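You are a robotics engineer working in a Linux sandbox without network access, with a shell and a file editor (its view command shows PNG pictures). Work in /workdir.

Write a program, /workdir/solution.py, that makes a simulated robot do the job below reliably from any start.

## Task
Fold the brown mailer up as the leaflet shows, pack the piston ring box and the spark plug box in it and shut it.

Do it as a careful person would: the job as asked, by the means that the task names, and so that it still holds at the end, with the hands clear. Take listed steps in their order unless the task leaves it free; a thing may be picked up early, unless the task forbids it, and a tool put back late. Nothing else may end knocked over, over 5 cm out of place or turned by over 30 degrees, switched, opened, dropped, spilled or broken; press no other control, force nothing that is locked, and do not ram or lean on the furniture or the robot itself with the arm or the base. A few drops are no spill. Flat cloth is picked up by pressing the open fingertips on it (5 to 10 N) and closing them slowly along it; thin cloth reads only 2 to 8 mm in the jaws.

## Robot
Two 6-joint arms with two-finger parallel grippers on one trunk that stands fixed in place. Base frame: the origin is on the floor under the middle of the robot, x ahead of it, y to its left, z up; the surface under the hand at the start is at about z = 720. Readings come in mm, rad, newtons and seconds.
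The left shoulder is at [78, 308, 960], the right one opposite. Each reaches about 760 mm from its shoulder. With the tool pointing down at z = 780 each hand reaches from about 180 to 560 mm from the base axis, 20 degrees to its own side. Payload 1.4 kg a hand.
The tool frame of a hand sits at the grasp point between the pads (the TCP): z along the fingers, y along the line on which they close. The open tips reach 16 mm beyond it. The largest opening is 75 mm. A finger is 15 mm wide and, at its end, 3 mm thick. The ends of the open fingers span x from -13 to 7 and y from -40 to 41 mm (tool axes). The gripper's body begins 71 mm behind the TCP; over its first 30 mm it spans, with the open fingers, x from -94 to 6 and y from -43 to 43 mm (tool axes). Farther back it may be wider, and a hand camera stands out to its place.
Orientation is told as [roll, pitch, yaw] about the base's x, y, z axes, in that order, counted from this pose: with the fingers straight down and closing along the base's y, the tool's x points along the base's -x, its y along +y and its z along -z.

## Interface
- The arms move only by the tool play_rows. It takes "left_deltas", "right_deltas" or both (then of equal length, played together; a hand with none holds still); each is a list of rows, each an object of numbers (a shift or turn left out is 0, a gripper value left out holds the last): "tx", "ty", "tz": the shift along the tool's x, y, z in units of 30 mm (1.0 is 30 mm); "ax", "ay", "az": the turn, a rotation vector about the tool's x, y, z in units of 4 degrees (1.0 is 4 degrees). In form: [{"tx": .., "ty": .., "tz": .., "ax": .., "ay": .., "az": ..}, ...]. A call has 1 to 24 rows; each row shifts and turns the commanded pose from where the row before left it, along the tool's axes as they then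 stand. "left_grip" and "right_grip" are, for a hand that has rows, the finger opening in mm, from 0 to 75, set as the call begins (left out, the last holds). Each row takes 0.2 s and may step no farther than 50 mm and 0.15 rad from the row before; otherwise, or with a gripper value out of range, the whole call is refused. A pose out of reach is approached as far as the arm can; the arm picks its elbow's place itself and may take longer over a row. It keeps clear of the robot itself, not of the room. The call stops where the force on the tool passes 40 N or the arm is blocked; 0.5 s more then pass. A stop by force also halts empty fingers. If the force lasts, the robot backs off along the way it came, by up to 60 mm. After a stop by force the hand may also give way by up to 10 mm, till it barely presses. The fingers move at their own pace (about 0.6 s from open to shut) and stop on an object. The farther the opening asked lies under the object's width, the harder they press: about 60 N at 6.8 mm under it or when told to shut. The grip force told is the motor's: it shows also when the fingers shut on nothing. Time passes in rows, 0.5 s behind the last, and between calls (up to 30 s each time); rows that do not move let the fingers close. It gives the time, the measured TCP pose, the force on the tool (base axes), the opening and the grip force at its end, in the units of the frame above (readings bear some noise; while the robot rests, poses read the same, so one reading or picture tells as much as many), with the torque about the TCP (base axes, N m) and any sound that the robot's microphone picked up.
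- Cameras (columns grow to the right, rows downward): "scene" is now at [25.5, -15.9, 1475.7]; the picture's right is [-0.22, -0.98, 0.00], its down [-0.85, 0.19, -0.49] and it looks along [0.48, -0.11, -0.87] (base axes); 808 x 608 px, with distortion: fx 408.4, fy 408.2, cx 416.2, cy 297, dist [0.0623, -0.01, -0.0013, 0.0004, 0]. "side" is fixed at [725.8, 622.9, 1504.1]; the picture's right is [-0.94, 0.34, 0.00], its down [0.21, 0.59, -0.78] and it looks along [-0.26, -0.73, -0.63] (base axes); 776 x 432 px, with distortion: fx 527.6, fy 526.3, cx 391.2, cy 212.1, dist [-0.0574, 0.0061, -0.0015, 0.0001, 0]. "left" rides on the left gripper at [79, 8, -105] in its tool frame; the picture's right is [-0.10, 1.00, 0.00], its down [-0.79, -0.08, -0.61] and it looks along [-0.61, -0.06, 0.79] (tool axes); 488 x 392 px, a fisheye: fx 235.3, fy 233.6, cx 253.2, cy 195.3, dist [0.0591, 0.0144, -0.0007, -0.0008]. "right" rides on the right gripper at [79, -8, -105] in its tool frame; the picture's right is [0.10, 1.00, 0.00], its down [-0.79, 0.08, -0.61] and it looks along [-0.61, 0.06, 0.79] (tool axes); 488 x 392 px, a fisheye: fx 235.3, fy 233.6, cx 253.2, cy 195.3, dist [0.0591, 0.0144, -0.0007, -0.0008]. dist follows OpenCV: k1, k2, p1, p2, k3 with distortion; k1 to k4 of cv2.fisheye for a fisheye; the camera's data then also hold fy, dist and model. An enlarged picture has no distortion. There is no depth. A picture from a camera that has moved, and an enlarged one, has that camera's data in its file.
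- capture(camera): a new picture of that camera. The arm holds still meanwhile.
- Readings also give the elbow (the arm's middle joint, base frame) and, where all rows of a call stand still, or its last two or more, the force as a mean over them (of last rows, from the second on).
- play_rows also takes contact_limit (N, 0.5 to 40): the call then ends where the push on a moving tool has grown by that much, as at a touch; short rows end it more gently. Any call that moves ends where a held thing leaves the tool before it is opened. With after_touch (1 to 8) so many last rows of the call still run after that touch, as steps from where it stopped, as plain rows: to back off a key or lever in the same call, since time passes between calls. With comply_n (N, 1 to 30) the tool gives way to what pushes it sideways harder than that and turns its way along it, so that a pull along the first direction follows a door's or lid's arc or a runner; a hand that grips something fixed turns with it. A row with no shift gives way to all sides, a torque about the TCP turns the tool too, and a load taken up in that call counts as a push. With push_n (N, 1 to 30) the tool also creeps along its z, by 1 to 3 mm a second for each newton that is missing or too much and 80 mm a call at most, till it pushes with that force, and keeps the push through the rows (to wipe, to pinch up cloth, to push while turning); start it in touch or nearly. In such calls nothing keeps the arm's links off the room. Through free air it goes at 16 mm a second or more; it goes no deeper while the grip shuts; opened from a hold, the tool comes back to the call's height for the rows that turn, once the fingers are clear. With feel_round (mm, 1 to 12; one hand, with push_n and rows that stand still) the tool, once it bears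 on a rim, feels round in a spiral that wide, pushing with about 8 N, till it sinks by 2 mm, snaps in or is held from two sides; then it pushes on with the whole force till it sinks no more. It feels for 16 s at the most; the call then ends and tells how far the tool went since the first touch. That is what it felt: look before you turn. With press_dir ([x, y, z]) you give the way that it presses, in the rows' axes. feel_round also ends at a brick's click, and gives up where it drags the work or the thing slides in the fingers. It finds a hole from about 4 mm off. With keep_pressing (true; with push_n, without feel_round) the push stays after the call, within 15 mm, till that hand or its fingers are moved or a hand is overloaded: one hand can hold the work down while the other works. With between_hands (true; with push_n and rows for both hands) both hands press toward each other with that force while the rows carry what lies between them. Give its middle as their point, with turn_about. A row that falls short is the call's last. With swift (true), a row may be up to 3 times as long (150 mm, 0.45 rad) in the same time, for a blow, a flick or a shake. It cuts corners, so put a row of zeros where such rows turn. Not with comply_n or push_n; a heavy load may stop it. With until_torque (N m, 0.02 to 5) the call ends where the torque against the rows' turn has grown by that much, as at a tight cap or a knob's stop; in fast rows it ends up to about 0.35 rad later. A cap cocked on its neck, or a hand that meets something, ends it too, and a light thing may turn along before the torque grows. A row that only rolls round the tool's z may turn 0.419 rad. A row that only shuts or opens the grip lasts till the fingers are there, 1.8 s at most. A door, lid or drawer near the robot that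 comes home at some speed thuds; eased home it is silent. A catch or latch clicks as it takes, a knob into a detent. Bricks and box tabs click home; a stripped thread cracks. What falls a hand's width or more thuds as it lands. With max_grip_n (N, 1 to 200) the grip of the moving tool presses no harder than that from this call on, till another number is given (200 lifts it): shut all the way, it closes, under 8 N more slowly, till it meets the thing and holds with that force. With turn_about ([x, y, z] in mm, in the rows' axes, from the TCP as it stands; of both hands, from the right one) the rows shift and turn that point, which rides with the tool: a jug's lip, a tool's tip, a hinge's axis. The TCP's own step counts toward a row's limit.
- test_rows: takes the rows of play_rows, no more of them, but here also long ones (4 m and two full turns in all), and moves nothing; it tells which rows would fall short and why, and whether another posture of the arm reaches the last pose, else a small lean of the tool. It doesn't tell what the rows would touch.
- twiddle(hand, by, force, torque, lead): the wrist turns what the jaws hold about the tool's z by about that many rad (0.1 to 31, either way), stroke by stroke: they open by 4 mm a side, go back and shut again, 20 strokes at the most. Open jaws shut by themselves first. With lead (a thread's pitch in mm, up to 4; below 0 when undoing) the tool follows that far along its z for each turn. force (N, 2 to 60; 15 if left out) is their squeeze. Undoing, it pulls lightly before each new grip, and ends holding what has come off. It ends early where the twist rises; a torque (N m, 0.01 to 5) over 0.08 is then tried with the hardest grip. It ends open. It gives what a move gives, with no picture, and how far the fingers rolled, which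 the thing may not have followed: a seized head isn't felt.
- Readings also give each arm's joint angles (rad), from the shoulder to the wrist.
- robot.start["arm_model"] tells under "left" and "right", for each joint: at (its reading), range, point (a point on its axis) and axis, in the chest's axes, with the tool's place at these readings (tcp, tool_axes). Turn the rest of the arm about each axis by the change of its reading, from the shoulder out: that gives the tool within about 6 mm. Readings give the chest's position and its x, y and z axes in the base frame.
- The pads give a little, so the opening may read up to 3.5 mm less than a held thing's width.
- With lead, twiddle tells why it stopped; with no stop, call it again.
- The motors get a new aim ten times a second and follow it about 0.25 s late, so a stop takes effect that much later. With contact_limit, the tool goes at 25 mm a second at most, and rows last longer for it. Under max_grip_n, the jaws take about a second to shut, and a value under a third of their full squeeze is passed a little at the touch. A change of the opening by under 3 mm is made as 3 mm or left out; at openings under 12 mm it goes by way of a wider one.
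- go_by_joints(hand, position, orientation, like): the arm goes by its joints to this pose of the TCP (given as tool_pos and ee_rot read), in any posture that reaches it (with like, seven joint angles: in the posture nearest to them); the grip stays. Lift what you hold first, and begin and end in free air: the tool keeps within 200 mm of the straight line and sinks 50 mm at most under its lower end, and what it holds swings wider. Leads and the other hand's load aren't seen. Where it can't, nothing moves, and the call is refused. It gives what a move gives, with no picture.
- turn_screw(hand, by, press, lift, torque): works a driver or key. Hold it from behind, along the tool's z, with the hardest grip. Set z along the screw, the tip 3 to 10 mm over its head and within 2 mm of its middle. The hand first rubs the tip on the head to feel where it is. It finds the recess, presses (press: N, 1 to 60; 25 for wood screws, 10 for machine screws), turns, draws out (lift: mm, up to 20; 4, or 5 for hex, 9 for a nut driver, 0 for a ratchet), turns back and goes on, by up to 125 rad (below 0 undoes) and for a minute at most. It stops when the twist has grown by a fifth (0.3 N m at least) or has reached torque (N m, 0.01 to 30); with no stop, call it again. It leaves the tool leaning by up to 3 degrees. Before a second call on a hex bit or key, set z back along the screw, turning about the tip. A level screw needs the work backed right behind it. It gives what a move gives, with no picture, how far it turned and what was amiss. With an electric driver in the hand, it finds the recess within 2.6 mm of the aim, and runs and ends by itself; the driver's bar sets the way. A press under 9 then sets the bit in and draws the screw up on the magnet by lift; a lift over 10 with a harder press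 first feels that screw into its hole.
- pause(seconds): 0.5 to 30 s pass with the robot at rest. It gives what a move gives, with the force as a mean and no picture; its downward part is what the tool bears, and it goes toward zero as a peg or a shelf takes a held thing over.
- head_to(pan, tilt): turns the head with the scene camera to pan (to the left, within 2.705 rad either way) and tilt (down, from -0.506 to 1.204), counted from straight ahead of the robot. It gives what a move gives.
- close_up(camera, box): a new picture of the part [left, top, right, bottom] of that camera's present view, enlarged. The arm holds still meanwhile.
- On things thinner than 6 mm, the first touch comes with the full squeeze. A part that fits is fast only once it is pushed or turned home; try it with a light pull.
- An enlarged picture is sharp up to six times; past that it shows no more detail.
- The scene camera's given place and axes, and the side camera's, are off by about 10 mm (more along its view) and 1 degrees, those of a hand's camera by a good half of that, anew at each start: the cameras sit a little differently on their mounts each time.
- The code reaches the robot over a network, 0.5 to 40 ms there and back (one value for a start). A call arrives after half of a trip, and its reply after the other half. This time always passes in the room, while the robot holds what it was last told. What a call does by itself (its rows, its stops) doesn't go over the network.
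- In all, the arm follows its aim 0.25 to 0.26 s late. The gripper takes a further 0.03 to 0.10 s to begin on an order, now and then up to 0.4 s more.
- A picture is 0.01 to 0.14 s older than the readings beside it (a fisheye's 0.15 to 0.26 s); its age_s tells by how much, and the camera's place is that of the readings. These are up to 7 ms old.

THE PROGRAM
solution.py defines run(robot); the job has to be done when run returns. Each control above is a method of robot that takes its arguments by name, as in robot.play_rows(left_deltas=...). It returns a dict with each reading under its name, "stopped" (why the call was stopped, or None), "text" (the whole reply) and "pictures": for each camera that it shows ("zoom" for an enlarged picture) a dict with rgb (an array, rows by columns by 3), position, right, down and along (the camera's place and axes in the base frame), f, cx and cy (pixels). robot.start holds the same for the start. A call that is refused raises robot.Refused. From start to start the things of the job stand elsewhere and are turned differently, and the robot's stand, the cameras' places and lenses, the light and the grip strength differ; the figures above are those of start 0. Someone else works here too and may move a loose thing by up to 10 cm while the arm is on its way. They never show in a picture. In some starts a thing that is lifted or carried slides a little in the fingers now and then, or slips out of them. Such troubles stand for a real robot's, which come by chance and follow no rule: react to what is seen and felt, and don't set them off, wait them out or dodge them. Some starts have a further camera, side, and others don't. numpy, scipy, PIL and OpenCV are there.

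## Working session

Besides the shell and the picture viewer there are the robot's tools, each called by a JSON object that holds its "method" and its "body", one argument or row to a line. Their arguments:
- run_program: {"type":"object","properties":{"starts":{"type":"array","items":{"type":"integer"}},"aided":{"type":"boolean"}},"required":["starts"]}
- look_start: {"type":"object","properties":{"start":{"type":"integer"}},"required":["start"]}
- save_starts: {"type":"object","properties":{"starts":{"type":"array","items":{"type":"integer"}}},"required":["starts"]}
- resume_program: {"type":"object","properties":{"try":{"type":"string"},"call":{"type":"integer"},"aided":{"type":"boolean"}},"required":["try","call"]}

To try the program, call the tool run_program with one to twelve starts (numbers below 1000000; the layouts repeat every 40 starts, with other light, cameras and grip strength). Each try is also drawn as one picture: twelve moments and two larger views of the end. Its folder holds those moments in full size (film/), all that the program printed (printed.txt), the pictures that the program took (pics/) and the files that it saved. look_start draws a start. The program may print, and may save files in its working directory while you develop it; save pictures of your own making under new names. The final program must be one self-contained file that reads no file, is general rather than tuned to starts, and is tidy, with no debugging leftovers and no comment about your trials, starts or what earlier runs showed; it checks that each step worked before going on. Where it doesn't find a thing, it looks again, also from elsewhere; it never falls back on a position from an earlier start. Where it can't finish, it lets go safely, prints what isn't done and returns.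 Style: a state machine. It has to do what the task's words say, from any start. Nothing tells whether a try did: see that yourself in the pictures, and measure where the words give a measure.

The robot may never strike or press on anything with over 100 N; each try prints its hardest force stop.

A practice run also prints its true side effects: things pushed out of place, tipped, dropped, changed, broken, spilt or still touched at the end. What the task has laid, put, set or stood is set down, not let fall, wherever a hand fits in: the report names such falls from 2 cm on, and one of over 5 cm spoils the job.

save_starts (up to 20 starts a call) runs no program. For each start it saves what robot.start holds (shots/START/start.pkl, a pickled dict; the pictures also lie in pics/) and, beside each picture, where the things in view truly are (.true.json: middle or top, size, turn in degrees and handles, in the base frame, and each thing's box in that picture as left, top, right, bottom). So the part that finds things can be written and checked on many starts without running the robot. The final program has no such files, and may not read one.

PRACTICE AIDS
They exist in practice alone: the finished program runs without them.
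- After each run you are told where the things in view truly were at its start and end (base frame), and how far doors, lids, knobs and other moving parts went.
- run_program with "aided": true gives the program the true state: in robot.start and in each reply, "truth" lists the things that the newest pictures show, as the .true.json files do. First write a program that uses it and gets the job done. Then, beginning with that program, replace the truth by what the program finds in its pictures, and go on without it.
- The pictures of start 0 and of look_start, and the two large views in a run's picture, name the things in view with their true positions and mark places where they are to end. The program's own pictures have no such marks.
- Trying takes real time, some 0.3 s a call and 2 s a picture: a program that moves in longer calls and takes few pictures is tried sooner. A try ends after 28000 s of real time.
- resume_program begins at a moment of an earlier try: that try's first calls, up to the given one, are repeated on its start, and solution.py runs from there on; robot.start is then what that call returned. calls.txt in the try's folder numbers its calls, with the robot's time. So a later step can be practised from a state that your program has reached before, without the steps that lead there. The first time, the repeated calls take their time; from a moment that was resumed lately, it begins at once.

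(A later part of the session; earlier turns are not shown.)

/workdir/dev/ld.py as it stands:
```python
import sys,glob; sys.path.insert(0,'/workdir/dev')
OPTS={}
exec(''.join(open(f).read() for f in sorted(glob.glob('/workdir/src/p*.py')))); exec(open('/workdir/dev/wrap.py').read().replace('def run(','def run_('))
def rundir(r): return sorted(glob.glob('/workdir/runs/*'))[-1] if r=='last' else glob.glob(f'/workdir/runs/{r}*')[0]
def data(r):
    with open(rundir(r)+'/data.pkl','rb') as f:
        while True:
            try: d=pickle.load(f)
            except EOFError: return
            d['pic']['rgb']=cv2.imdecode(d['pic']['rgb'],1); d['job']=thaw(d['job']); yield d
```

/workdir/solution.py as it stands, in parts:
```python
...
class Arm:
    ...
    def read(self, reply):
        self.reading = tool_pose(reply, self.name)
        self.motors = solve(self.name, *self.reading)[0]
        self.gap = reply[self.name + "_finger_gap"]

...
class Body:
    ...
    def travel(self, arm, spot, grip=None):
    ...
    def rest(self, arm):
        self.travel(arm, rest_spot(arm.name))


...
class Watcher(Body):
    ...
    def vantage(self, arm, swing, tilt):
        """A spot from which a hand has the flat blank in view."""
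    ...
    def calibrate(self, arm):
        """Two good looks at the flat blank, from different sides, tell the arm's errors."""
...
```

```bash
cd /workdir; cat src/p5_job.py | sed -n 481,925p
```

```text
            arm, self.pinning = self.arms[self.pinning], None
            if arm.goal.point[2] < BENCH + 15:
                self.move(arm, [arm.goal.shifted(0 * Z), arm.goal.shifted(15 * Z)])
            else:
                self.move(arm, [arm.goal.shifted(0 * Z)])
                self.set_grip(arm, 24)
                self.move(arm, [arm.goal.shifted(48 * Z if arm.goal.point[2] < BENCH + HEIGHT else -80 * arm.goal.axes[:, 2])])

    def catch_edge(self, arm, spot, out, push):
        """Lands the outer finger beside an edge of the flat card and presses its pad on that edge."""
        landing = spot.shifted(4.5 * out)
        self.travel(arm, self.mailer.placed(landing.shifted(30 * Z)), grip=FORK_GAP)
        self.sight(arm)
        self.work(arm, [landing.shifted(7 * Z)])
        self.settle(arm)
        self.work(arm, [replace(landing, force=-4 * Z)], pace=2.5)
        self.work(arm, [replace(spot, force=-down * Z - push * out) for down in (4, 3, 2, 1)], pace=2)

    def lift_ear(self, side, ear, y, push):
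        """Friction carries the ear's edge up with the pad that presses on it."""
        axes, point, out, path = lean(outward(-side), 10, TO_FRONT), (side * (EAR_HINGE + EAR_LENGTH), y), side * X, []
        tip = pad(axes, FORK_GAP, out)
        self.catch_edge(self.arms[side], Spot(vec(*point, 0), axes, tip=tip), out, push)
        for angle in steps(0, 42, 6):
            place, panel = on_panel(ear, {**self.mailer.angles, ear: angle}, *point)
            path.append(Spot(place - Z, axes, panel @ (0.8 * min(1, angle / 15) * Z - push * out), tip))
        self.work(self.arms[side], path, pace=5)
        self.work(self.arms[side], [path[-1].shifted(0 * Z), path[-1].shifted(18 * out)])
        self.expect({ear: 17})
        self.look()

    def drive(self, arm, path, angles, effort, gain, **options):
        """Follows path(angle, effort) and pushes the harder the more the hand lags; gives the effort that it took."""
        for piece in np.array_split(angles, max(1, len(angles) // 2 * (gain > 0))):
            for _ in range(4):
                self.work(arm, [path(angle, effort) for angle in piece], pace=14, **options)
                lag, piece, options = gain * arm.miss() @ unit(arm.goal.force), piece[-1:], {}
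                effort = np.clip(effort + lag, effort / 1.5, 2.2)
                if lag < 0.22:
                    break
        return effort

    def push(self, side, hinge, stroke, aim, goal, effort):
        """Pushes a panel on to `aim`, from where its hinge springs back to about `goal`."""
        def spot(angle, effort=0.0, off=0.0):
            return stroke.spot(side, hinge, {**self.mailer.angles, hinge: angle}, effort, off)

        arm, now = self.arms[side], self.mailer.angles[hinge]
        first = spot(now, off=10)
        self.travel(arm, self.mailer.placed(first.shifted(-35 * first.axes[:, 2])), grip=0)
        self.sight(arm)
        self.work(arm, [first])
        self.settle(arm, 2.5)
        effort = self.drive(arm, lambda angle, effort: spot(angle, effort * min(1, abs(angle - now) / 40)),
                            steps(now, aim, 6), effort, stroke.gain)
        self.tell(arm, "pushed")
        self.peek("pushed")
        if aim > goal + 20:
            self.call("pause", seconds=SETTING_TIME)
        last = spot(goal, off=10)
        self.work(arm, [spot(angle, 0.4 * effort * (angle == aim)) for angle in steps(aim, goal, 8)]
                  + [last, last.shifted(-35 * last.axes[:, 2])], pace=16)
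        self.expect({hinge: (2 * goal + now) / 3}, 8 + abs(goal - now) / 4)
        self.look()

    def crease(self, side, hinge, stroke, enough):
        """Folds a panel far over, so that it stays about square."""
        for effort in (1, 1.2):
            if self.mailer.angles[hinge] < enough:
                self.push(side, hinge, stroke, stroke.rows[-1][0], 88, effort)
        if self.mailer.angles[hinge] < enough - 12:
            raise Setback(f"the {hinge} springs back")

    # -------------------------------------------------------------- folding

    def ear_hold(self, wall, side, wall_angle, ear_angle, swivel):
        """The hand astride an ear, its fingers turned by `swivel` toward the wall's foot."""
        end = 1 if wall == "back wall" else -1
        ear = sided(side, wall.replace("wall", "ear"))
        place, axes = on_panel(ear, {wall: wall_angle, ear: ear_angle}, side * (EAR_HINGE + 26), end * 79)
        swivelled = axes @ about(Z, end * side * swivel)
        return Spot(place, np.c_[-swivelled[:, 1], side * swivelled[:, 2], -side * swivelled[:, 0]])

    def raise_wall(self, wall, side):
        """An ear, lifted a little, is the handle by which a flat wall is bent up."""
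        def hold(angle):
            return self.ear_hold(wall, side, angle, 33, np.interp(angle, [10, 45, 88], [0, 21, 38]))

        arm, end = self.arms[side], 1 if wall == "back wall" else -1
        ear = sided(side, wall.replace("wall", "ear"))
        self.pin(-side, standing(vec(0, 5 * end, CARD), lean(90 - 60 * side, 28, outward(-side))), 0, 20)
        for push in (3.6, 4.4, 3.0):
            if self.mailer.angles[ear] < 10:
                self.lift_ear(side, ear, end * 75, push)
        if self.mailer.angles[ear] < 10:
            raise Setback(f"the {ear} does not come up")
        now = max(0, self.mailer.angles[wall])
        gap, axes = 30, self.ear_hold(wall, side, 0, 30, 0).axes
        under = [Spot(vec(side * x, end * 79, z), axes, tip=pad(axes, gap, -Z)) for x, z in ((150, 22), (136, 4.5), (112, 4.5))]
        under = [spot.turned(PANELS[wall].pivot, about(end * X, now)) for spot in under]
        self.travel(arm, self.mailer.placed(under[0]), grip=gap)
        self.sight(arm)
        self.work(arm, under[1:2])
        self.settle(arm)
        self.work(arm, under[2:] + [hold(now)], pace=6)
        self.set_grip(arm, 3.5)
        self.move(self.other(arm), [replace(self.other(arm).goal, force=-14 * Z)])
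        self.belief.loosen([hinge_index(wall)], 15)
        self.work(arm, [hold(angle) for angle in steps(now, 90, 6)], pace=8)
        self.call("pause", seconds=5)
        self.work(arm, [hold(angle) for angle in steps(90, 46, 8)], pace=8)
        self.set_grip(arm, 20)
        self.work(arm, [hold(46).shifted(-45 * hold(46).axes[:, 2])])
        self.expect({wall: 36, ear: 20})
        self.look()
        if self.mailer.angles[wall] < RAISED[wall]:
            raise Setback(f"the {wall} has not come up")

    def pin_flap(self, side):
        if self.pinning != side or self.arms[side].gap < 60:
            x = next((x for x in (190, 170, 135) if self.depth(self.mailer.to_base(side * x * X)) > 12), 115)
            self.pin(side, standing(vec(side * x, 0, CARD), lean(outward(-side), 28, outward(side))), 66, 18)

    def back_wall(self):
        if self.mailer.angles["back wall"] < RAISED["back wall"]:
            self.raise_wall("back wall", LEFT if self.mailer.centre[1] > -70 else RIGHT)
        self.pin_flap(RIGHT)
        self.expect({sided(side, "back ear"): -5 for side in (LEFT, RIGHT)})
        self.crease(LEFT, "back wall", BACK_WALL, 85)
        self.push(LEFT, "back wall", LID_BACK, 62, 70, 0)
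        return "front_wall"

    def front_wall(self):
        if self.mailer.angles["front wall"] < RAISED["front wall"]:
            self.raise_wall("front wall", LEFT)
        self.pin_flap(RIGHT)
        if self.mailer.angles["front wall"] < 77 and self.mailer.angles["left front ear"] > 8:
            self.push(LEFT, "left front ear", FLAT_EAR, -6, 0, 1)
        self.crease(LEFT, "front wall", FRONT_WALL, 77)
        return "left_ears"

    def ears(self, side):
        self.pin_flap(-side)
        self.crease(side, sided(side, "front ear"), FRONT_EAR, 78)
        self.crease(side, sided(side, "back ear"), BACK_EAR, 78)

    def left_ears(self):
        self.ears(LEFT)
        return "right_ears"

    def right_ears(self):
        self.ears(RIGHT)
        return "right_side"

    def square_up(self, side):
        """Short of upright, the back wall's ears stand too high for the side walls to close over them."""
        for aim in (90, 92, 94):
            if self.mailer.angles["back wall"] < 87:
                self.push(side, "back wall", BACK_WALL, aim, 88, 0)

    def pinch(self, side, spot, down):
        """Shuts a hand on the card at a spot, and presses the mailer on the bench with it."""
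        arm = self.arms[side]
        self.sight(arm)
        self.work(arm, [spot])
        self.settle(arm, 1.5)
        if np.linalg.norm(arm.miss()) > 8:
            raise Setback(f"the {arm.name} hand is held up")
        self.set_grip(arm, 0, squeeze=40)
        if arm.gap < 1:
            raise Setback(f"the {arm.name} hand has shut on nothing")
        self.pinning = side
        self.move(arm, [replace(arm.spot(), force=-down * Z)])
        self.tell(arm, "hold")

    def hold(self, side):
        """One hand takes the mailer by its front wall, however that leans, and sets the wall upright."""
        arm, foot = self.arms[side], vec(0, -HALF_DEPTH, CARD / 2)
        self.unpin()
        self.make_way(self.other(arm))
        slant = about(X, HELD_FRONT - self.mailer.angles["front wall"])
        leaning = hold_spot(side, self.mailer.angles).turned(foot, slant)
        self.travel(arm, self.mailer.placed(leaning.shifted(55 * slant[:, 2])), grip=36)
        self.pinch(side, leaning, 12)
        self.move(arm, [arm.goal.turned(self.mailer.to_base(foot), self.mailer.axes @ slant.T @ self.mailer.axes.T)], pace=5)
        self.expect({"front wall": HELD_FRONT}, 4)
        self.look()

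    def tip_up(self, level, angles):
        """The holding hand turns the mailer about the edge of its own side."""
        edge, axis = self.mailer.to_base(self.pinning * HALF_WIDTH * X), self.mailer.axes @ Y * self.pinning
        self.move(self.arms[self.pinning], [level.shifted(0 * Z).turned(edge, about(axis, angle)) for angle in angles])

    def get_under(self, side, tilt):
        """The holding hand tips the mailer up till the other gets under a side flap; says whether the flap lies on it."""
        arm, holder, flap = self.arms[side], self.arms[-side], sided(side, "inner wall")
        under, level = shovel_spot(side, 20).shifted(0 * Z), holder.goal
        self.travel(arm, self.mailer.placed(under.shifted(34 * side * X + 20 * Z)), grip=0)
        self.sight(arm)
        self.work(arm, [under.shifted(34 * side * X)])
        self.tip_up(level, steps(0, tilt, 3))
        self.work(arm, [under])
        self.tip_up(level, steps(tilt, 0, 4)[1:])
        self.move(holder, [level])
        self.expect(side_angles(side, 13, 7, 6), 5)
        self.look()
        return on_panel(flap, self.mailer.angles, side * FLAP_END, 0)[0][2] > 20

    def raise_side(self, side):
        arm, first = self.arms[side], max(20, self.mailer.angles[sided(side, "outer wall")] - 15)
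        if first > 20:
            self.travel(arm, self.mailer.placed(shovel_spot(side, first).shifted(25 * side * X)), grip=0)
            self.sight(arm)
        elif not any(self.get_under(side, tilt) for tilt in (13, 18, 23)):
            raise Setback(f"the {arm.name} flap does not come up")
        self.expect(side_angles(side, 55, 10, 10), 18)
        self.work(arm, [shovel_spot(side, angle) for angle in steps(first, 92, 6)], pace=12)
        self.tell(arm, "raised")
        self.call("pause", seconds=SETTING_TIME)

    def roll_side(self, side):
        """The open hand rolls the inner wall over the ears."""
        arm = self.arms[side]
        self.work(arm, [roll_spot(side, angle) for angle in steps(0, 90, 8)], grip=ROLL_GAP)
        self.settle(arm, 2)
        self.expect(side_angles(side, 85, 75, 75), 12)

    def straddle(self, side):
        """It goes down astride of the rolled wall and gathers it in between the fingers."""
        arm = self.arms[side]
        self.work(arm, [astride_spot(side, 65, 52, 3), astride_spot(side, 63, 34, 3)], pace=6)
        self.tell(arm, "astride")
        self.set_grip(arm, 42)
        self.work(arm, [astride_spot(side, 70, 32)])
        self.set_grip(arm, 31)
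        self.work(arm, [astride_spot(side, 73, 30), astride_spot(side, 76, 12)], pace=6)
        self.settle(arm, 2)
        self.peek("low")

    def seat_tab(self, side):
        """A squeeze slides the tab over the floor to its slot; a light grip then draws it down till it clicks."""
        arm, clicks = self.arms[side], self.clicks
        for grip, down in ((3, 10), (7, 16), (12, 20), (3, 14), (18, 22)):
            self.set_grip(arm, 0, squeeze=58)
            self.work(arm, [astride_spot(side, 81, 13)], pace=5)
            self.set_grip(arm, 0, squeeze=grip)
            self.work(arm, [astride_spot(side, 81, 11, down)], pace=4)
            self.tell(arm, "pressed")
            self.work(arm, [astride_spot(side, 81, 10)])
            if self.clicks > clicks:
                break
            self.set_grip(arm, 24)
            self.work(arm, [astride_spot(side, 77, 13)])
            self.settle(arm, 2)
        else:
            raise Setback("the tab does not click")
        self.set_grip(arm, 28)
        self.work(arm, [astride_spot(side, 82, 34), astride_spot(side, 82, 80)])
        self.expect(side_angles(side, 90, 81, 98), 1)

    def fold_side(self, side):
        self.hold(-side)
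        self.square_up(side)
        if self.mailer.angles[sided(side, "inner wall")] < 45:
            self.raise_side(side)
            self.roll_side(side)
        else:
            self.travel(self.arms[side], self.mailer.placed(astride_spot(side, 72, 90)), grip=ROLL_GAP)
            self.sight(self.arms[side])
            self.work(self.arms[side], [astride_spot(side, 72, 52)])
        self.straddle(side)
        self.seat_tab(side)
        self.unpin()
        for arm in self.arms.values():
            self.make_way(arm)
        self.look()

    def right_side(self):
        self.fold_side(RIGHT)
        return "left_side"

    def left_side(self):
        self.fold_side(LEFT)
        return "pack"

    # -------------------------------------------------------------- packing

    def slid_in_hand(self, parcel, expected):
        """How much farther toward the lid a held box is than expected, beyond the room that it has between the walls."""
        arm, room = parcel.held[0], HALF_DEPTH - 7 - parcel.size[0] / 2
        carried = replace(parcel, centre=self.mailer.to_base(expected) - arm.miss(), yaw=self.mailer.yaw + 90)
        before, view = arm.spot().point, self.sight(arm, carried.balls())
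        carried.centre += arm.spot().point - before
        view.balls = self.hiding(arm)
        found, score = fit_parcel(view, view.camera(self.belief.state), carried, 16, 10)
        slid = (found.centre - carried.centre) @ self.mailer.axes[:, 1] * (score > GOOD_PARCEL)
        self.note("in hand", round(score, 2), (found.centre - carried.centre) @ self.mailer.axes, found.yaw - carried.yaw)
        return np.clip(slid - np.clip(slid, -room, room), -8, 8)

    def put_in(self, parcel):
        """Carries a held box in over a side wall and sets it down toward the back, clear of the tuck flap's way."""
        arm, berth, over = parcel.held[0], vec(parcel.berth, 0.5, CARD + parcel.size[2] / 2), vec(0, -8, 76)
        spot = self.grasp_spot(replace(parcel, centre=berth), TO_FRONT, PACKING_TILT)
        above = spot.shifted(over)
        self.move(arm, [arm.goal.shifted(90 * Z)], pace=20)
        self.travel(arm, self.mailer.placed(above.shifted(vec(-SIDES[arm.name] * 215 - parcel.berth, 0, 15))))
        self.work(arm, [above], pace=25)
        self.settle(arm, 2.5)
        spot = spot.shifted(-self.slid_in_hand(parcel, berth + over) * Y)
        self.work(arm, [spot.shifted(66 * Z)])
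        self.settle(arm, 1.5)
        self.work(arm, [spot.shifted(6 * Z)], pace=8)
        self.tell(arm, "inside")
        if arm.miss()[2] < -25:
            raise Setback(f"the {parcel.name} has caught on a wall")
        self.work(arm, [spot.shifted(vec(0, 8, 4))])
        self.settle(arm, 1.5)
        self.set_down(parcel, self.mailer.placed(spot.shifted(11 * Y)), parcel.size[1] + 11)
        self.work(arm, [spot.shifted(vec(0, 11, 30)), above])
        self.peek("packed")

    def push_back(self, parcel):
        """Slides a packed box on toward the back wall."""
        spot = self.grasp_spot(replace(parcel, centre=self.mailer.from_base(parcel.centre)), TO_FRONT, PACKING_TILT)
        above, opening = spot.shifted(76 * Z), parcel.size[1] + 11
        arm = max(self.arms.values(), key=lambda arm: self.room_at(arm, self.mailer.placed(above), opening))
        self.travel(arm, self.mailer.placed(above), grip=opening)
        self.sight(arm)
        for height in (26, 3):
            self.work(arm, [spot.shifted(height * Z)], pace=8)
            self.settle(arm, 1.5)
        self.set_grip(arm, 0, squeeze=14)
        self.work(arm, [spot.shifted(vec(0, 16, 3))], pace=4)
        self.set_grip(arm, opening)
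        self.work(arm, [spot.shifted(vec(0, 16, 30)), above])
        self.rest(arm)
        self.look()
        self.track_parcel(parcel)

    def take_stock(self):
        for arm in self.arms.values():
            self.rest(arm)
        self.look()
        self.look_at_parcels()

    def pack(self):
        self.take_stock()
        for parcel in self.parcels:
            if not parcel.packed:
                grasps = self.grasps(parcel, [PACKING_TILT])
                if not grasps:
                    raise Setback(f"the {parcel.name} cannot be taken where it lies")
                self.take_parcel(parcel, *grasps[0])
                self.put_in(parcel)
                self.take_stock()
                if not parcel.packed:
                    raise Setback(f"the {parcel.name} is not in the mailer")
        return "clear_front"

    def clear_front(self):
        """The tuck flap needs a gap between the front wall and the boxes."""
        for parcel in self.parcels:
            self.note("front gap", round(self.mailer.room_before(parcel), 1))
            if self.mailer.room_before(parcel) < 2 * CARD:
                self.push_back(parcel)
            if self.mailer.room_before(parcel) < CARD:
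                raise Setback(f"the {parcel.name} leaves no room for the tuck flap")
        return "tuck_flap"

    # -------------------------------------------------------------- shutting

    def hold_lid(self, side):
        self.make_way(self.arms[-side])
        self.travel(self.arms[side], self.mailer.placed(lid_hold_spot(side, 138, 135, 50)), grip=40)
        self.pinch(side, lid_hold_spot(side), 14)

    def tuck_flap(self):
        self.hold_lid(RIGHT)
        self.crease(LEFT, "tuck flap", TUCK_FLAP, 66)
        return "first_wing"

    def first_wing(self):
        if not self.pinning:
            self.hold_lid(RIGHT)
        self.crease(LEFT, "left lid wing", LID_WING, 86)
        return "second_wing"

    def second_wing(self):
        self.hold(LEFT)
        self.crease(RIGHT, "right lid wing", LAST_WING, 78)
        self.unpin()
        for arm in self.arms.values():
            self.make_way(arm)
        self.look()
        return "shut"

    def tuck_in(self, side):
        """The open hand takes the fold between lid and tuck flap, and swings it on till the flap is behind the front wall."""
        arm, lid, tuck = self.arms[side], self.mailer.angles["lid"], self.mailer.angles["tuck flap"]
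        first = fold_spot(side, lid, tuck, 54)
        self.travel(arm, self.mailer.placed(first.shifted(25 * Z)), grip=54)
        self.sight(arm)
        self.work(arm, [first.shifted(6 * Z)])
        self.settle(arm, 1.5)
        self.work(arm, [fold_spot(side, lid, angle, 54, 3 * min(1, (angle - tuck) / 15)) for angle in steps(tuck, 105, 6)], pace=6)
        for least, tuck, gap, closing in ((10, 117, 43, 0.7), (25, 127, 33, 2)):
            self.work(arm, [fold_spot(side, max(lid, least), tuck, gap, 2.5, closing)], pace=6, grip=gap, squeeze=12)
        self.peek("vee")
        effort = self.drive(arm, lambda angle, effort: fold_spot(side, angle, 127, 33, 1.5, 2.5 * effort),
                            steps(max(lid, 25), 72, 5), 1, 0.07)
        self.peek("72")
        for tilt, gap in ((29, 40), (15, 49), (0, 60)):
            effort = self.drive(arm, lambda angle, effort: lid_spot(side, angle, tilt, gap, 3.5 * effort), [70], effort, 0.07, grip=gap)
        self.work(arm, [lid_spot(side, angle, 0, 60, 4 * effort) for angle in steps(70, 90, 5)], pace=5)

    def shut(self):
        lid, tuck = self.mailer.angles["lid"], self.mailer.angles["tuck flap"]
        spots = [lambda side: fold_spot(side, lid, tuck, 54).shifted(25 * Z), lambda side: fold_spot(side, 72, 127, 33)]
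        side = max(self.arms, key=lambda side: min(self.arms[side].margin(self.mailer.placed(spot(side))) for spot in spots))
        arm = self.arms[side]
        if lid < 74:
            self.tuck_in(side)
        else:
            self.travel(arm, self.mailer.placed(lid_spot(side, lid, 0, 60, 0).shifted(25 * Z)), grip=60)
            self.sight(arm)
            self.work(arm, [lid_spot(side, angle, 0, 60, 4) for angle in steps(lid, 90, 5)], pace=5)
        self.work(arm, [lid_spot(side, 90, 0, 60, 14)])
        self.call("pause", seconds=SETTING_TIME)
        self.work(arm, [lid_spot(side, 90, 0, 60, 0), lid_spot(side, 90, 0, 60, 0).shifted(50 * Z)], pace=8)
        self.expect({"lid": 88, "tuck flap": 90}, 3)
        self.travel(arm, self.mailer.placed(Spot(vec(side * 150, 0, 130), lean(outward(-side), 40, outward(side)))), grip=75)
        self.look()
        self.expect({"lid": 86}, 10)
        self.sight(arm)
        self.note("shut", {k: round(self.mailer.angles[k], 1) for k in ("front wall", "back wall", "lid", "tuck flap")})
        if self.mailer.angles["back wall"] + self.mailer.angles["lid"] < 173:
            raise Setback("the lid does not stay shut")
        for arm in self.arms.values():
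            self.rest(arm)
        self.peek("end")
        return "done"


def run(robot):
    Job(robot).run()
```

```bash
cd /workdir; cat > dev/unused.py <<'E'
import ast,re,sys
src=open('/workdir/solution.py').read()
t=ast.parse(src)
defs=set()
for n in ast.walk(t):
    if isinstance(n,(ast.FunctionDef,ast.ClassDef)): defs.add(n.name)
    if isinstance(n,(ast.Import,ast.ImportFrom)):
        for a in n.names: defs.add((a.asname or a.name).split('.')[0])
for n in t.body:
    if isinstance(n,ast.Assign):
        for x in ast.walk(n):
            if isinstance(x,ast.Name) and isinstance(x.ctx,ast.Store): defs.add(x.id)
for d in sorted(defs):
    if len(re.findall(r'\b'+re.escape(d)+r'\b',src))<2: print('unused',d)
# unused locals
for f in ast.walk(t):
    if isinstance(f,ast.FunctionDef):
        st={x.id for x in ast.walk(f) if isinstance(x,ast.Name) and isinstance(x.ctx,ast.Store)}|{a.arg for a in f.args.args}
        ld={x.id for x in ast.walk(f) if isinstance(x,ast.Name) and isinstance(x.ctx,ast.Load)}
        u=st-ld-{'_','self'}
        if u: print(f.name,u)
print([ (i+1,len(l)) for i,l in enumerate(src.splitlines()) if len(l)>130])
print(len(src.splitlines()))
E
python3 dev/unused.py; grep -n "tell\|peek\|note(" solution.py; cd dev; OMP_NUM_THREADS=1 timeout 500 python3 dryall.py 3 7 2>&1 | tail -20
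```

```text
[(750, 132), (787, 136), (971, 133), (1712, 131), (1773, 131), (2243, 131), (2249, 136)]
2279
931:    A hand's camera is near enough to tell by the box's size how high it lies, too.
1180:    """The body with its three cameras, and what they tell of the work and of the arms' own errors."""
1349:        """Two good looks at the flat blank, from different sides, tell the arm's errors."""
Traceback (most recent call last):
  File "/workdir/dev/dryall.py", line 75, in <module>
    while job.state not in('done',O.get('stop')): job.state=job.step()
                                                            ~~~~~~~~^^
  File "<string>", line 1533, in step
  File "/workdir/dev/dryall.py", line 56, in find
    r=Job.find(s)
  File "<string>", line 1572, in find
  File "/workdir/dev/dryall.py", line 53, in survey
    for a in s.arms.values(): s.calibrate(a)
                              ~~~~~~~~~~~^^^
  File "<string>", line 1355, in calibrate
  File "<string>", line 1219, in hand_view
KeyError: 'pictures'
```

```bash
cd /workdir; sed -n 1,100p dev/dryall.py; cat src/p4_motion.py
```

```text
"""dryall.py STARTS [--from STATE] [--stop STATE] [--target x,y] [-v]: whole job against a perfect robot with true places"""
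import sys; from lay import *
A=sys.argv[1:]; V='-v' in A; A=[a for a in A if a!='-v']; O={}
while len(A)>1 and A[-2].startswith('--'): O[A[-2][2:]]=A[-1]; A=A[:-2]
EDG=json.load(open('/workdir/dev/edges.json'))
class Fake:
    Refused=ZeroDivisionError
    def __init__(s,start): s.start=start; s.n=0; s.rows=0; s.worst={}
    def bind(s,job): s.job=job; s.gaps={a.name:a.gap for a in job.arms.values()}; s.pose={a.name:a.sent for a in job.arms.values()}
    def reply(s):
        r={'stopped':None,'text':'click'}
        for a in s.job.arms.values():
            q=a.wanted-a.bending(a.wanted,a.load); p,R=links(a.name,q)[:2]
            r.update({a.name+'_tool_pos':p,a.name+'_ee_rot':Rotation.from_matrix(R@POINTING_DOWN).as_euler('xyz'),a.name+'_finger_gap':s.gaps[a.name]})
        return r
    def go_by_joints(s,hand,position,orientation,like): s.pose[hand]=vec(*position),Rotation.from_euler('xyz',orientation).as_matrix()@POINTING_DOWN; return s.reply()
    def play_rows(s,**kw):
        s.n+=1; job=s.job
        for a in job.arms.values():
            if a.name+'_grip' in kw:
                s.gaps[a.name]=g=kw[a.name+'_grip']
                for p in job.parcels:
                    if g==0 and kw['max_grip_n']==14 and np.linalg.norm(p.centre-a.goal.point)<30: s.gaps[a.name]=abs(a.goal.axes[:,1]@about(Z,p.yaw))@p.size; s.cam=(p,p.yaw-bearing(a.goal.axes[:,1]))
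                if g==0 and kw['max_grip_n']==40: s.gaps[a.name]=2.5
            if a.name+'_deltas' not in kw: continue
            p,R=s.pose[a.name]; mg=tr=og=bk=999; o=job.other(a); ob=arm_balls(o.name,solve(o.name,*s.pose[o.name])[0],s.gaps[o.name]); both=o.name+'_deltas' in kw
            for d in kw[a.name+'_deltas']:
                s.rows+=1; g=lambda k:d.get(k,0); p=p+R@vec(g('tx'),g('ty'),g('tz'))*30; R=R@turn(np.radians(vec(g('ax'),g('ay'),g('az'))*4))
                q,m=solve(a.name,p,R); b=arm_balls(a.name,q,s.gaps[a.name]); mg=min(mg,m); tr=min(tr,gap_to_trunk(b)); og=min(og,999 if both else gap_between(b,ob)); bk=min(bk,job.gap_to_back(b))
            s.pose[a.name]=p,R; b=arm_balls(a.name,a.wanted,s.gaps[a.name]); z=(b[18:,2]-b[18:,3]).min()-720; mg=min(mg,a.margin(a.goal))
            fr=sys._getframe(); names=[]
            while fr: names.append(fr.f_code.co_name); fr=fr.f_back
            who=next(n for n in names if n not in('play_rows','call','play_together','play','move','work','settle','set_grip','drive'))
            for k,v,lim in(('reach',mg*100,int(O.get('lim',6))),('trunk',tr,8),('arms',og,10),('back',bk,0),('z',z,4)):
                if v<lim:
                    key=(job.state,k,a.name[0],who); s.worst[key]=min(s.worst.get(key,999),round(v))
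            if V: print(f"  [{s.n}] {job.state} {who} {a.name[0]} n{len(kw[a.name+'_deltas'])} reach {mg:.2f} trunk {tr:.0f} other {og:.0f} z {z:.0f}",job.mailer.from_base(a.goal.point))
        return s.reply()
    def __getattr__(s,k):
        if k=='cam': raise AttributeError
        return lambda **kw: s.reply()
class FV:
    balls=None
    def camera(s,*a): return None
import ld; G=ld.Job.run.__globals__; G['fit_parcel']=lambda v,c,p,*r:(p,1.)
class Dry(Job):
    def __init__(s,robot,n):
        Body.__init__(s,robot); s.belief=Belief(); s.n=n; T=layout(n); s.log=[]
        s.parcels=[Parcel(k,vec(*z),g,b,vec(*T[k]['centre']),T[k]['yaw']) for k,z,g,b in(('piston ring box',(66,55,16),True,-19),('spark plug box',(85,24,20),False,34))]
        s.state,s.stage='find',STAGES[0]; s.setbacks=Counter(); s.target=s.pinning=None; m=T['brown mailer']; s.belief.state[PLACE]=*m['centre'][:2],m['yaw']; s.adopt()
    def survey(s):
        for a in s.arms.values(): s.go_by_joints(a,rest_spot(a.name))
        for a in s.arms.values(): s.calibrate(a)
        a,o=EDG[str(s.n)]; s.edge=heading(a),o
    def find(s):
        r=Job.find(s)
        if 'target' in O: x,y,*a=eval(O['target']); s.target=Mailer(vec(x,y,720),a[0] if a else -90)
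        return r
    def sight(s,*a,**k):
        if s.state=='shut' and s.mailer.angles['lid']>80: s.expect({'back wall':90})
        return FV()
    def slide_flat(s):
        c=s.mailer; p=Job.slide_flat(s); s.log.append(f'leg{np.linalg.norm(p.centre-c.centre):.0f}/{p.yaw-c.yaw:.0f}'); return p
    def push(s,side,hinge,stroke,aim,goal,e): Job.push(s,side,hinge,stroke,aim,goal,e); s.expect({hinge:80 if 'tuck' in hinge else goal}); 'back ear' in hinge and s.expect({'front wall':70}); hinge=='back wall' and aim>130 and s.expect({'left back ear':-15,'right back ear':-15})
    def carry(s,p,pl,*a): s.log.append(f"{p.name[0]}{p.held[0].name[0]}>{pl.point[0]:.0f},{pl.point[1]:.0f}"); Job.carry(s,p,pl,*a)
    def shove_nearer(s,p): c=p.centre.copy(); r=Job.shove_nearer(s,p); s.log.append(p.name[0]+f'SLIDE{(p.centre-c)[:2].round()}'); return r
    def put_in(s,p): s.log.append('in '+p.held[0].name[0]); Job.put_in(s,p); p.packed=True
    def tuck_in(s,side): s.log.append(f'shut {side}'); Job.tuck_in(s,side)
    def look(s):
        if s.state=='shut': s.expect({'lid':90})
for k in('peek','look_at_parcels','tell','note','find_mailer','sight_parcel','track_parcel'): setattr(Dry,k,lambda *a,**k:None)
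for n in map(int,A):
    r=Fake(pickle.load(open(f'/workdir/shots/{n}/start.pkl','rb'))); job=Dry(r,n); r.bind(job); t=time.time(); err=''
    try:
        while job.state not in('done',O.get('stop')): job.state=job.step()
    except Setback as e: err=f'SETBACK {job.state}: {e}'
    print(n,f"e{EDG[str(n)][1]:.0f}",job.target and job.target.centre[:2].round(),' '.join(job.log),f'| {r.n}c {r.rows}r {time.time()-t:.0f}s',err)
    if r.worst: print('     ','; '.join(f"{k[0]}/{k[3]} {k[2]} {k[1]} {v}" for k,v in r.worst.items()))
# ------------------------------------------------------------------ moving

BACK_OF_BENCH = (410, 65), (560, 500)      # distance from the front edge and height of the ramp and the leaflet


def rest_spot(name):
    return Spot(vec(290, 420 * SIDES[name], 905), POINTING_DOWN)


def lookout_spot(name):
    return Spot(vec(350, 270 * SIDES[name], 920), lean(0, 0, 125 * SIDES[name]))


def joint_path(corners):
    """Rows of joint angles through the corners, eased at both ends."""
    corners = np.array(corners)
    lengths = abs(np.diff(corners, axis=0) / vec(0.08, 0.08, 0.08, 0.11, 0.11, 0.12)).max(1)
    marks = np.r_[0, np.cumsum(lengths)]
    strides = np.r_[0.5, np.ones(max(0, int(np.ceil(marks[-1] - 1.6)))), 0.6, 0.35, 0.15]
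    stations = np.cumsum(strides) / strides.sum() * marks[-1]
    return list(np.transpose([np.interp(stations, marks, joint) for joint in corners.T]))


class Body:
    """Both arms, moved one at a time and kept clear of each other and of the work."""

    def __init__(self, robot):
        self.robot = robot
        self.arms = {side: Arm(name, robot.start) for side, name in ((LEFT, "left"), (RIGHT, "right"))}
        self.mailer = self.edge = self.pinning = None
        self.parcels = []
        self.clicks = 0

    def call(self, control, **arguments):
        reply = getattr(self.robot, control)(**arguments)
        self.clicks += "click" in reply["text"]
        if "left_tool_pos" in reply:
            for arm in self.arms.values():
                arm.read(reply)
        return reply

    def other(self, arm):
        return self.arms[RIGHT if arm is self.arms[LEFT] else LEFT]

    def after_stop(self, moving, reason):
        """A stop takes the load off both arms; it is harmless where card has merely left loose fingers."""
        holder = self.arms.get(self.pinning)
        for arm in self.arms.values():
            arm.lose_track()
        if "left the tool" not in reason or holder in moving or any(parcel.held for parcel in self.parcels):
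            raise Setback(reason)
        if holder:
            goal = holder.goal
            holder.start_over()
            self.move(holder, [goal])

    def after_short_row(self, arm, reason, opening):
        """A row that falls short is harmless where the wrist has merely relaxed as the fingers opened."""
        place = arm.sent[0]
        arm.lose_track()
        if not (opening and "by 0.0 mm" in reason):
            raise Setback(reason)
        arm.sent = place, arm.reading[1]

    def play_together(self, commands, **options):
        """Plays the commands of one arm or both, and goes on where a call ends early for a harmless reason."""
        for _ in range(15):
            commands = {arm: arm.cut_up(poses or [arm.sent]) for arm, poses in commands.items()}
            count = min(24, max(map(len, commands.values())))
            played = {arm: (poses + poses[-1:] * count)[:count] for arm, poses in commands.items()}
            reply = self.call("play_rows", **{arm.name + "_deltas": arm.rows(poses) for arm, poses in played.items()}, **options)
            short = re.search(r"(left|right) hand out of reach.*", reply["text"])
            hitch = reply["stopped"] or short and short[0]
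            row = int(re.search(r"row (\d+)|$", hitch or "")[1] or count)
            for arm, poses in played.items():
                arm.sent = poses[row - 1]
            if reply["stopped"]:
                self.after_stop(played, hitch)
            elif short:
                self.after_short_row(self.arms[SIDES[short[1]] * LEFT], hitch, bool(options))
            else:
                options = {}
            commands = {arm: poses[min(row, count - bool(hitch)):] for arm, poses in commands.items()}
            if not any(commands.values()):
                return
        raise Setback("the arm is stopped again and again")

    def play(self, arm, commands, grip=None, squeeze=200):
        options = {} if grip is None else {arm.name + "_grip": float(grip), "max_grip_n": float(squeeze)}
        self.play_together({arm: commands}, **options)

    def move(self, arm, spots, pace=12, **options):
        self.play(arm, arm.follow(spots, pace), **options)

    def work(self, arm, spots, pace=12, **options):
        """Moves through spots that are given in the mailer's frame."""
        self.move(arm, [self.mailer.placed(spot) for spot in spots], pace, **options)

    def set_grip(self, arm, opening, squeeze=200):
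        self.play(arm, [arm.sent] * (6 if squeeze < 200 else 2), grip=opening, squeeze=squeeze)

    def touch_down(self, arm, spot, force):
        """Sets the fingertips gently on a spot (base frame) and presses down."""
        self.move(arm, [spot.shifted(7 * Z)])
        self.settle(arm, 2.5)
        self.play(arm, arm.follow([replace(spot, force=-3 * Z)], 2.5) + arm.follow([replace(spot, force=-force * Z)], 12))

    def settle(self, arm, within=1.2):
        for _ in range(3):
            if np.linalg.norm(arm.miss()) < within:
                break
            before = arm.motors
            self.play(arm, arm.nudge())
            arm.slack = np.clip(arm.slack + arm.motors - before, -BACKLASH, BACKLASH)

    def go_by_joints(self, arm, spot):
        """The one move to an absolute pose; after it the commanded pose is known."""
        (tcp, axes), = arm.follow([spot], np.inf)[-1:]
        turned = Rotation.from_matrix(axes @ POINTING_DOWN).as_euler("xyz")
        reply = self.call("go_by_joints", hand=arm.name, position=tcp.tolist(), orientation=turned.tolist(),
                          like=np.insert(arm.wanted, 2, 0).tolist())
        if reply["stopped"]:
            self.after_stop([arm], reply["stopped"])
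        arm.sent, arm.adrift = (tcp, axes), False

    def depth(self, points):
        """How far behind the bench's front edge points are."""
        normal, offset = self.edge
        return points @ normal - offset

    def gap_to_back(self, balls):
        """How far the balls are from what stands along the back of the bench."""
        if self.edge is None:
            return np.inf
        depth, height = self.depth(balls[:, :3]), balls[:, 2] - BENCH
        return min((np.hypot(np.maximum(back - depth, 0), np.maximum(height - top, 0)) - balls[:, 3]).min()
                   for back, top in BACK_OF_BENCH)

    def room_at(self, arm, spot, gap):
        """How comfortable a spot is for an arm: below 0 it is out of reach or too near the trunk."""
        margin = arm.margin(spot)
        if margin < 0.06:
            return margin - 0.06
        balls = arm_balls(arm.name, arm.joints_for(spot), gap)
        return min(margin - 0.06, (gap_to_trunk(balls) - 20) / 100, (self.gap_to_back(balls) - 10) / 100, 0.25)

    def clearance(self, arm, q, gap):
        balls, other = arm_balls(arm.name, q, gap), self.other(arm)
        gaps = [(balls[:, 2] - balls[:, 3]).min() - BENCH, self.gap_to_back(balls), gap_to_trunk(balls) - 5,
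                gap_between(balls, arm_balls(other.name, other.wanted, other.gap)) - 10]
        gaps += [parcel.gap_to(balls) for parcel in self.parcels if not parcel.held]
        if self.mailer:
            gaps += self.mailer.gaps_to(balls).values()
        return min(gaps)

    def route(self, arm, end, gap):
        """The first of a few ways through the air that keeps clear of everything, else the clearest."""
        def raised(q, by):
            tcp, axes = links(arm.name, q)[:2]
            higher, margin = solve(arm.name, tcp + by * Z, axes)
            return higher if margin > 0.05 or by == 0 else None

        start = arm.wanted
        rest = arm.joints_for(rest_spot(arm.name))
        heights = sorted(product((0, 40, 90, 150), repeat=2), key=sum)
        ways = [[start, raised(start, up), *by, raised(end, down), end] for by in ([], [rest]) for up, down in heights]
        ends = [(links(arm.name, q)[0], self.clearance(arm, q, gap)) for q in (start, end)]
        best, best_slack = None, -np.inf
        for corners in ways:
            if any(corner is None for corner in corners):
                continue
            path, slack = joint_path(corners), np.inf
            for q in path[:-1]:
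                tcp = links(arm.name, q)[0]
                needed = min(22, *(room + 0.1 * np.linalg.norm(tcp - place) - 3 for place, room in ends))
                slack = min(slack, self.clearance(arm, q, gap) - needed)
                if slack < min(best_slack, 0):
                    break
            if slack > best_slack:
                best, best_slack = path, slack
            if slack >= 0:
                break
        return best

    def travel(self, arm, spot, grip=None):
        if arm.margin(spot) < -0.05:
            raise Setback(f"the {arm.name} hand cannot reach {spot.point.round()}")
        if arm.adrift:
            with suppress(self.robot.Refused):
                self.go_by_joints(arm, arm.goal)
        path = self.route(arm, arm.joints_for(spot), max(arm.gap, grip or 0))
        self.play(arm, arm.swing(path[:-1]) + [arm.step_to(spot)], grip=grip)

    def rest(self, arm):
        self.travel(arm, rest_spot(arm.name))


# ------------------------------------------------------------------ looking

HEAD_PAN, HEAD_TILT = -0.05, 1.05
SHOULDER_PLATE = np.array([(105, y, 850, 68) for y in range(-400, 401, 30)], float)
OWN_HAND_BALLS = 31
GOOD_SHARE, GOOD_PARCEL = 0.62, 0.6


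class Watcher(Body):
    """The body with its three cameras, and what they tell of the work and of the arms' own errors."""

    def __init__(self, robot):
        super().__init__(robot)
        pictures = robot.start["pictures"]
        self.belief = Belief()
        self.casts = {name: colour_cast(pictures[name]) for name in ("scene", *SIDES)}
        self.mounts = {arm.name: fit_mount(Camera.of(pictures[arm.name]).seen_from(*arm.reading)) for arm in self.arms.values()}
        self.head = None

    def adopt(self):
        self.mailer = mailer_of(self.belief.state)
        for arm in self.arms.values():
            arm.offset = arm_error(self.belief.state, arm.name)

    def expect(self, angles, spread=12):
        for hinge, angle in angles.items():
            self.belief.expect(hinge_index(hinge), angle, spread)
        self.adopt()

    def hiding(self, looking=None):
        """Balls for what the robot hides from a camera."""
        balls = [] if looking else [SHOULDER_PLATE]
        for arm in self.arms.values():
            filled = arm_balls(arm.name, arm.joints(), arm.gap)
            balls.append(filled[:OWN_HAND_BALLS] + (0, 0, 0, 3) if arm is looking else filled + (0, 0, 0, 8))
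        return np.vstack(balls)

    def head_view(self, point, radius):
        """An enlarged picture of what lies within a radius of a point."""
        size = vec(*self.head.picture["rgb"].shape[1::-1])
        half = np.minimum(self.head.picture["f"] * radius / np.linalg.norm(point - self.head.position) * size / size[1], size / 2)
        middle = np.clip(self.head.project(point), half, size - half)
        box = np.r_[middle - half, middle + half].round().astype(int).tolist()
        picture = self.call("close_up", camera="scene", box=box)["pictures"]["zoom"]
        return View(Camera.of(picture), self.casts["scene"], self.hiding())

    def hand_view(self, arm):
        time.sleep(0.4)
        picture = self.call("capture", camera=arm.name)["pictures"][arm.name]
        if self.mounts[arm.name][1] < 0.7 and arm.gap > 74:
            anew = fit_mount(Camera.of(picture).seen_from(*arm.reading))
            self.mounts[arm.name] = max(self.mounts[arm.name], anew, key=lambda mount: mount[1])
        self.belief.expect(SLACK[arm.name], 0, SLACK_SPREAD)
        self.belief.loosen(ZEROS[arm.name], 0.03)
        self.adopt()
        return View(replace(self.mounts[arm.name][0], picture=picture), self.casts[arm.name], self.hiding(arm), arm)

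    def explain(self, view, needed=GOOD_SHARE, guesses=(None,)):
        state, information, share = max((self.belief.fit(view, guess) for guess in guesses), key=lambda fit: fit[2])
        if share >= needed:
            self.belief.accept(state, information)
            self.adopt()
        return share >= needed

    def bench_view(self):
        return self.head_view(vec(460, -20, BENCH), 420)

    def wide_views(self):
        """The whole bench as the head sees it, and then as each hand does from high up."""
        yield self.bench_view()
        for arm in self.arms.values():
            self.travel(arm, lookout_spot(arm.name), grip=75)
            view = self.hand_view(arm)
            self.rest(arm)
            yield view

    def search_mailer(self, view):
        """Whether a view shows the mailer anywhere on the bench."""
        known = self.belief.state.copy(), self.belief.covariance.copy()
        for place in self.belief.search(view):
            self.belief.expect(PLACE, place, (10, 10, 4))
            if self.explain(view, 0.5):
                return True
        self.belief.state, self.belief.covariance = known
        return False

    def track_mailer(self):
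        """Whether the head sees the mailer about where and as it is believed to be."""
        view = self.head_view(self.mailer.to_base(vec(0, 50, 50)), 205)
        for place, hinges in (((2.5, 2.5, 1.2), 3.2), ((12, 12, 6), 10)):
            self.belief.loosen(PLACE, place)
            self.belief.loosen(HINGES, hinges)
            if self.explain(view):
                return True
        return False

    def look(self):
        """Sees how the mailer lies after it was touched; the hands stay where they are."""
        if not (self.track_mailer() or self.search_mailer(self.bench_view())):
            raise Setback("the mailer is not to be seen")

    def find_mailer(self):
        if not any(self.search_mailer(view) for view in self.wide_views()):
            raise Setback("the mailer is nowhere to be seen")
        self.track_mailer()

    def sight(self, arm, load=np.zeros((0, 4))):
        """Sees from a hand where its fingers truly are; a mailer that is not where it was is a setback."""
        self.belief.loosen(PLACE, (0.5, 0.5, 0.15))
        self.belief.loosen(HINGES, 0.7)
        view = self.hand_view(arm)
        view.balls = np.vstack([view.balls, load])
        if not self.explain(view, 0.5):
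            before = self.mailer
            self.look()
            if np.linalg.norm(self.mailer.to_base(FLOOR_CORNERS) - before.to_base(FLOOR_CORNERS), axis=1).max() > 10:
                raise Setback("the mailer has moved")
            self.explain(view, 0.35)
        return view

    def refit(self, view, parcel, reach):
        """A box as a view shows it, and how well; a large turn is believed only where it fits clearly better."""
        near, turned = (fit_parcel(view, view.camera(self.belief.state), parcel, reach, twist) for twist in (20, 90))
        return turned if turned[1] > near[1] + 0.1 else near

    def sight_parcel(self, arm, parcel):
        """Sees from a hand just where a box lies; one that is not about as it was believed is a setback."""
        view = self.hand_view(arm)
        self.explain(view, 0.5)
        found, score = self.refit(view, parcel, 20)
        turned = wrapped(found.yaw - parcel.yaw, 180)
        self.note("parcel from hand", round(score, 2), found.centre - parcel.centre, turned)
        if score < GOOD_PARCEL:
            raise Setback(f"the {parcel.name} is not where it was")
        parcel.centre, parcel.yaw = found.centre, found.yaw
        if abs(turned) > 35:
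            raise Setback(f"the {parcel.name} is turned another way")

    def track_parcel(self, parcel):
        """Whether the head sees a box about where it is believed to be."""
        if parcel.centre is None:
            return False
        view, lying = self.head_view(parcel.centre, 130), parcel.lying_at(*parcel.centre[:2])
        if self.mailer.contains(parcel.centre):
            lying.centre += CARD * Z
            view.balls = np.vstack([view.balls, self.mailer.front_balls()])
        found, score = self.refit(view, lying, 24)
        if score > GOOD_PARCEL:
            parcel.centre, parcel.yaw = found.centre, found.yaw
        return score > GOOD_PARCEL

    def find_parcel(self, parcel):
        for view in self.wide_views():
            found, score = search_parcel(view, view.camera(self.belief.state), parcel)
            if score > 0.3:
                parcel.centre, parcel.yaw = parcel.lying_at(*found.centre[:2]).centre, found.yaw
                if self.track_parcel(parcel) or score > GOOD_PARCEL or self.mailer.contains(parcel.centre):
                    return
        raise Setback(f"the {parcel.name} is nowhere to be seen")

    def look_at_parcels(self):
        for parcel in self.parcels:
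            if not parcel.packed:
                if not self.track_parcel(parcel):
                    self.find_parcel(parcel)
                parcel.packed = self.mailer.contains(parcel.centre)

    def vantage(self, arm, swing, tilt):
        """A spot from which a hand has the flat blank in view."""
        side, (x, y, _) = SIDES[arm.name], self.mailer.to_base(40 * Y)
        for nearer in range(0, 300, 15):
            point = vec(np.clip(x - nearer / 2, 360, 430), side * np.clip(side * y + 70 + nearer, -40, 250), BENCH + 110)
            away = bearing(point - arm_base(arm.name))
            spot = Spot(point, lean(away - side * swing, tilt, away + 180 + side * swing))
            if arm.margin(spot) > 0.15:
                break
        return spot

    def calibrate(self, arm):
        """Two good looks at the flat blank, from different sides, tell the arm's errors."""
        good = 0
        for swing, tilt in ((0, 5), (50, 30), (25, 15), (10, 25)):
            self.travel(arm, self.vantage(arm, swing, tilt), grip=75)
            self.look()
            view = self.hand_view(arm)
            good += self.explain(view, 0.55, self.belief.guesses(view))
            if good == 2:
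                return self.rest(arm)
        raise Setback(f"the {arm.name} hand does not see the mailer")

    def survey(self):
        """Takes the hands out of the view, then finds the mailer, the boxes and the bench's edge."""
        for arm in self.arms.values():
            self.go_by_joints(arm, rest_spot(arm.name))
        self.call("head_to", pan=HEAD_PAN, tilt=HEAD_TILT)
        self.head = Camera.of(self.call("capture", camera="scene")["pictures"]["scene"])
        self.belief = Belief()
        self.belief.state[PLACE] = 400, -100, -90
        self.find_mailer()
        for arm in self.arms.values():
            self.calibrate(arm)
        self.look_at_parcels()
        view, on_bench = self.bench_view(), np.array([thing.centre for thing in (self.mailer, *self.parcels)])
        self.edge = find_bench_edge(view, view.camera(self.belief.state), on_bench)[1:]
```

```bash
cd /workdir; python3 - <<'E'
s=open('dev/dryall.py').read()
s=s.replace("        for a in s.arms.values(): s.calibrate(a)\n","        for a in s.arms.values():\n            for v in ((0,5),(50,30)): s.travel(a,s.vantage(a,*v),grip=75)\n            s.rest(a)\n")
open('dev/dryall.py','w').write(s)
E
cd dev; OMP_NUM_THREADS=1 timeout 550 python3 dryall.py 3 7 2>&1 | tail -20; cd ..; awk 'length>130{print NR": "$0}' solution.py
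```

```text
3 e255 [410. -95.] sl>645,209 pSLIDE[-48.  64.] pSLIDE[-66.  46.] pr>511,80 pl>646,118 leg60/50 in l in l shut 1 | 321c 2565r 15s 
      park/shove_nearer r reach 6; back_wall/raise_wall r back -14
7 e265 [ 415. -105.] pl>661,209 sr>404,-42 sl>661,103 leg88/12 leg88/12 in l in l shut 1 | 320c 2559r 15s 
      back_wall/raise_wall r back -15; back_wall/push l reach 1; second_wing/unpin r reach 2
750:         near, far = (np.isinf(shape.hits(camera.position, (points + (by + band)[:, None] * outward)[keep]).min(0)) for by in (1, 6))
787:         axes, pivots = (np.einsum("kij,kj->ki", shape.axes[1:], [getattr(hinge, key) for hinge in hinges]) for key in ("axis", "pivot"))
971:         lines.append((scores.max(), normal, offsets[2:-2][np.flatnonzero(scores >= scores.max() - 0.3 * abs(scores.max()))[-1]] - 2))
1712:                         any(taker.name in takers for taker, *_ in self.grasps(replace(there, yaw=there.yaw + off), [PACKING_TILT]))
1773:             pulls = [unit(new.point - old.point) * min(3.3, 1.1 * row + 1) for row, (old, new) in enumerate(zip(spots, spots[1:]))]
2243:         self.work(arm, [fold_spot(side, lid, angle, 54, 3 * min(1, (angle - tuck) / 15)) for angle in steps(tuck, 105, 6)], pace=6)
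2249:             effort = self.drive(arm, lambda angle, effort: lid_spot(side, angle, tilt, gap, 3.5 * effort), [70], effort, 0.07, grip=gap)
```

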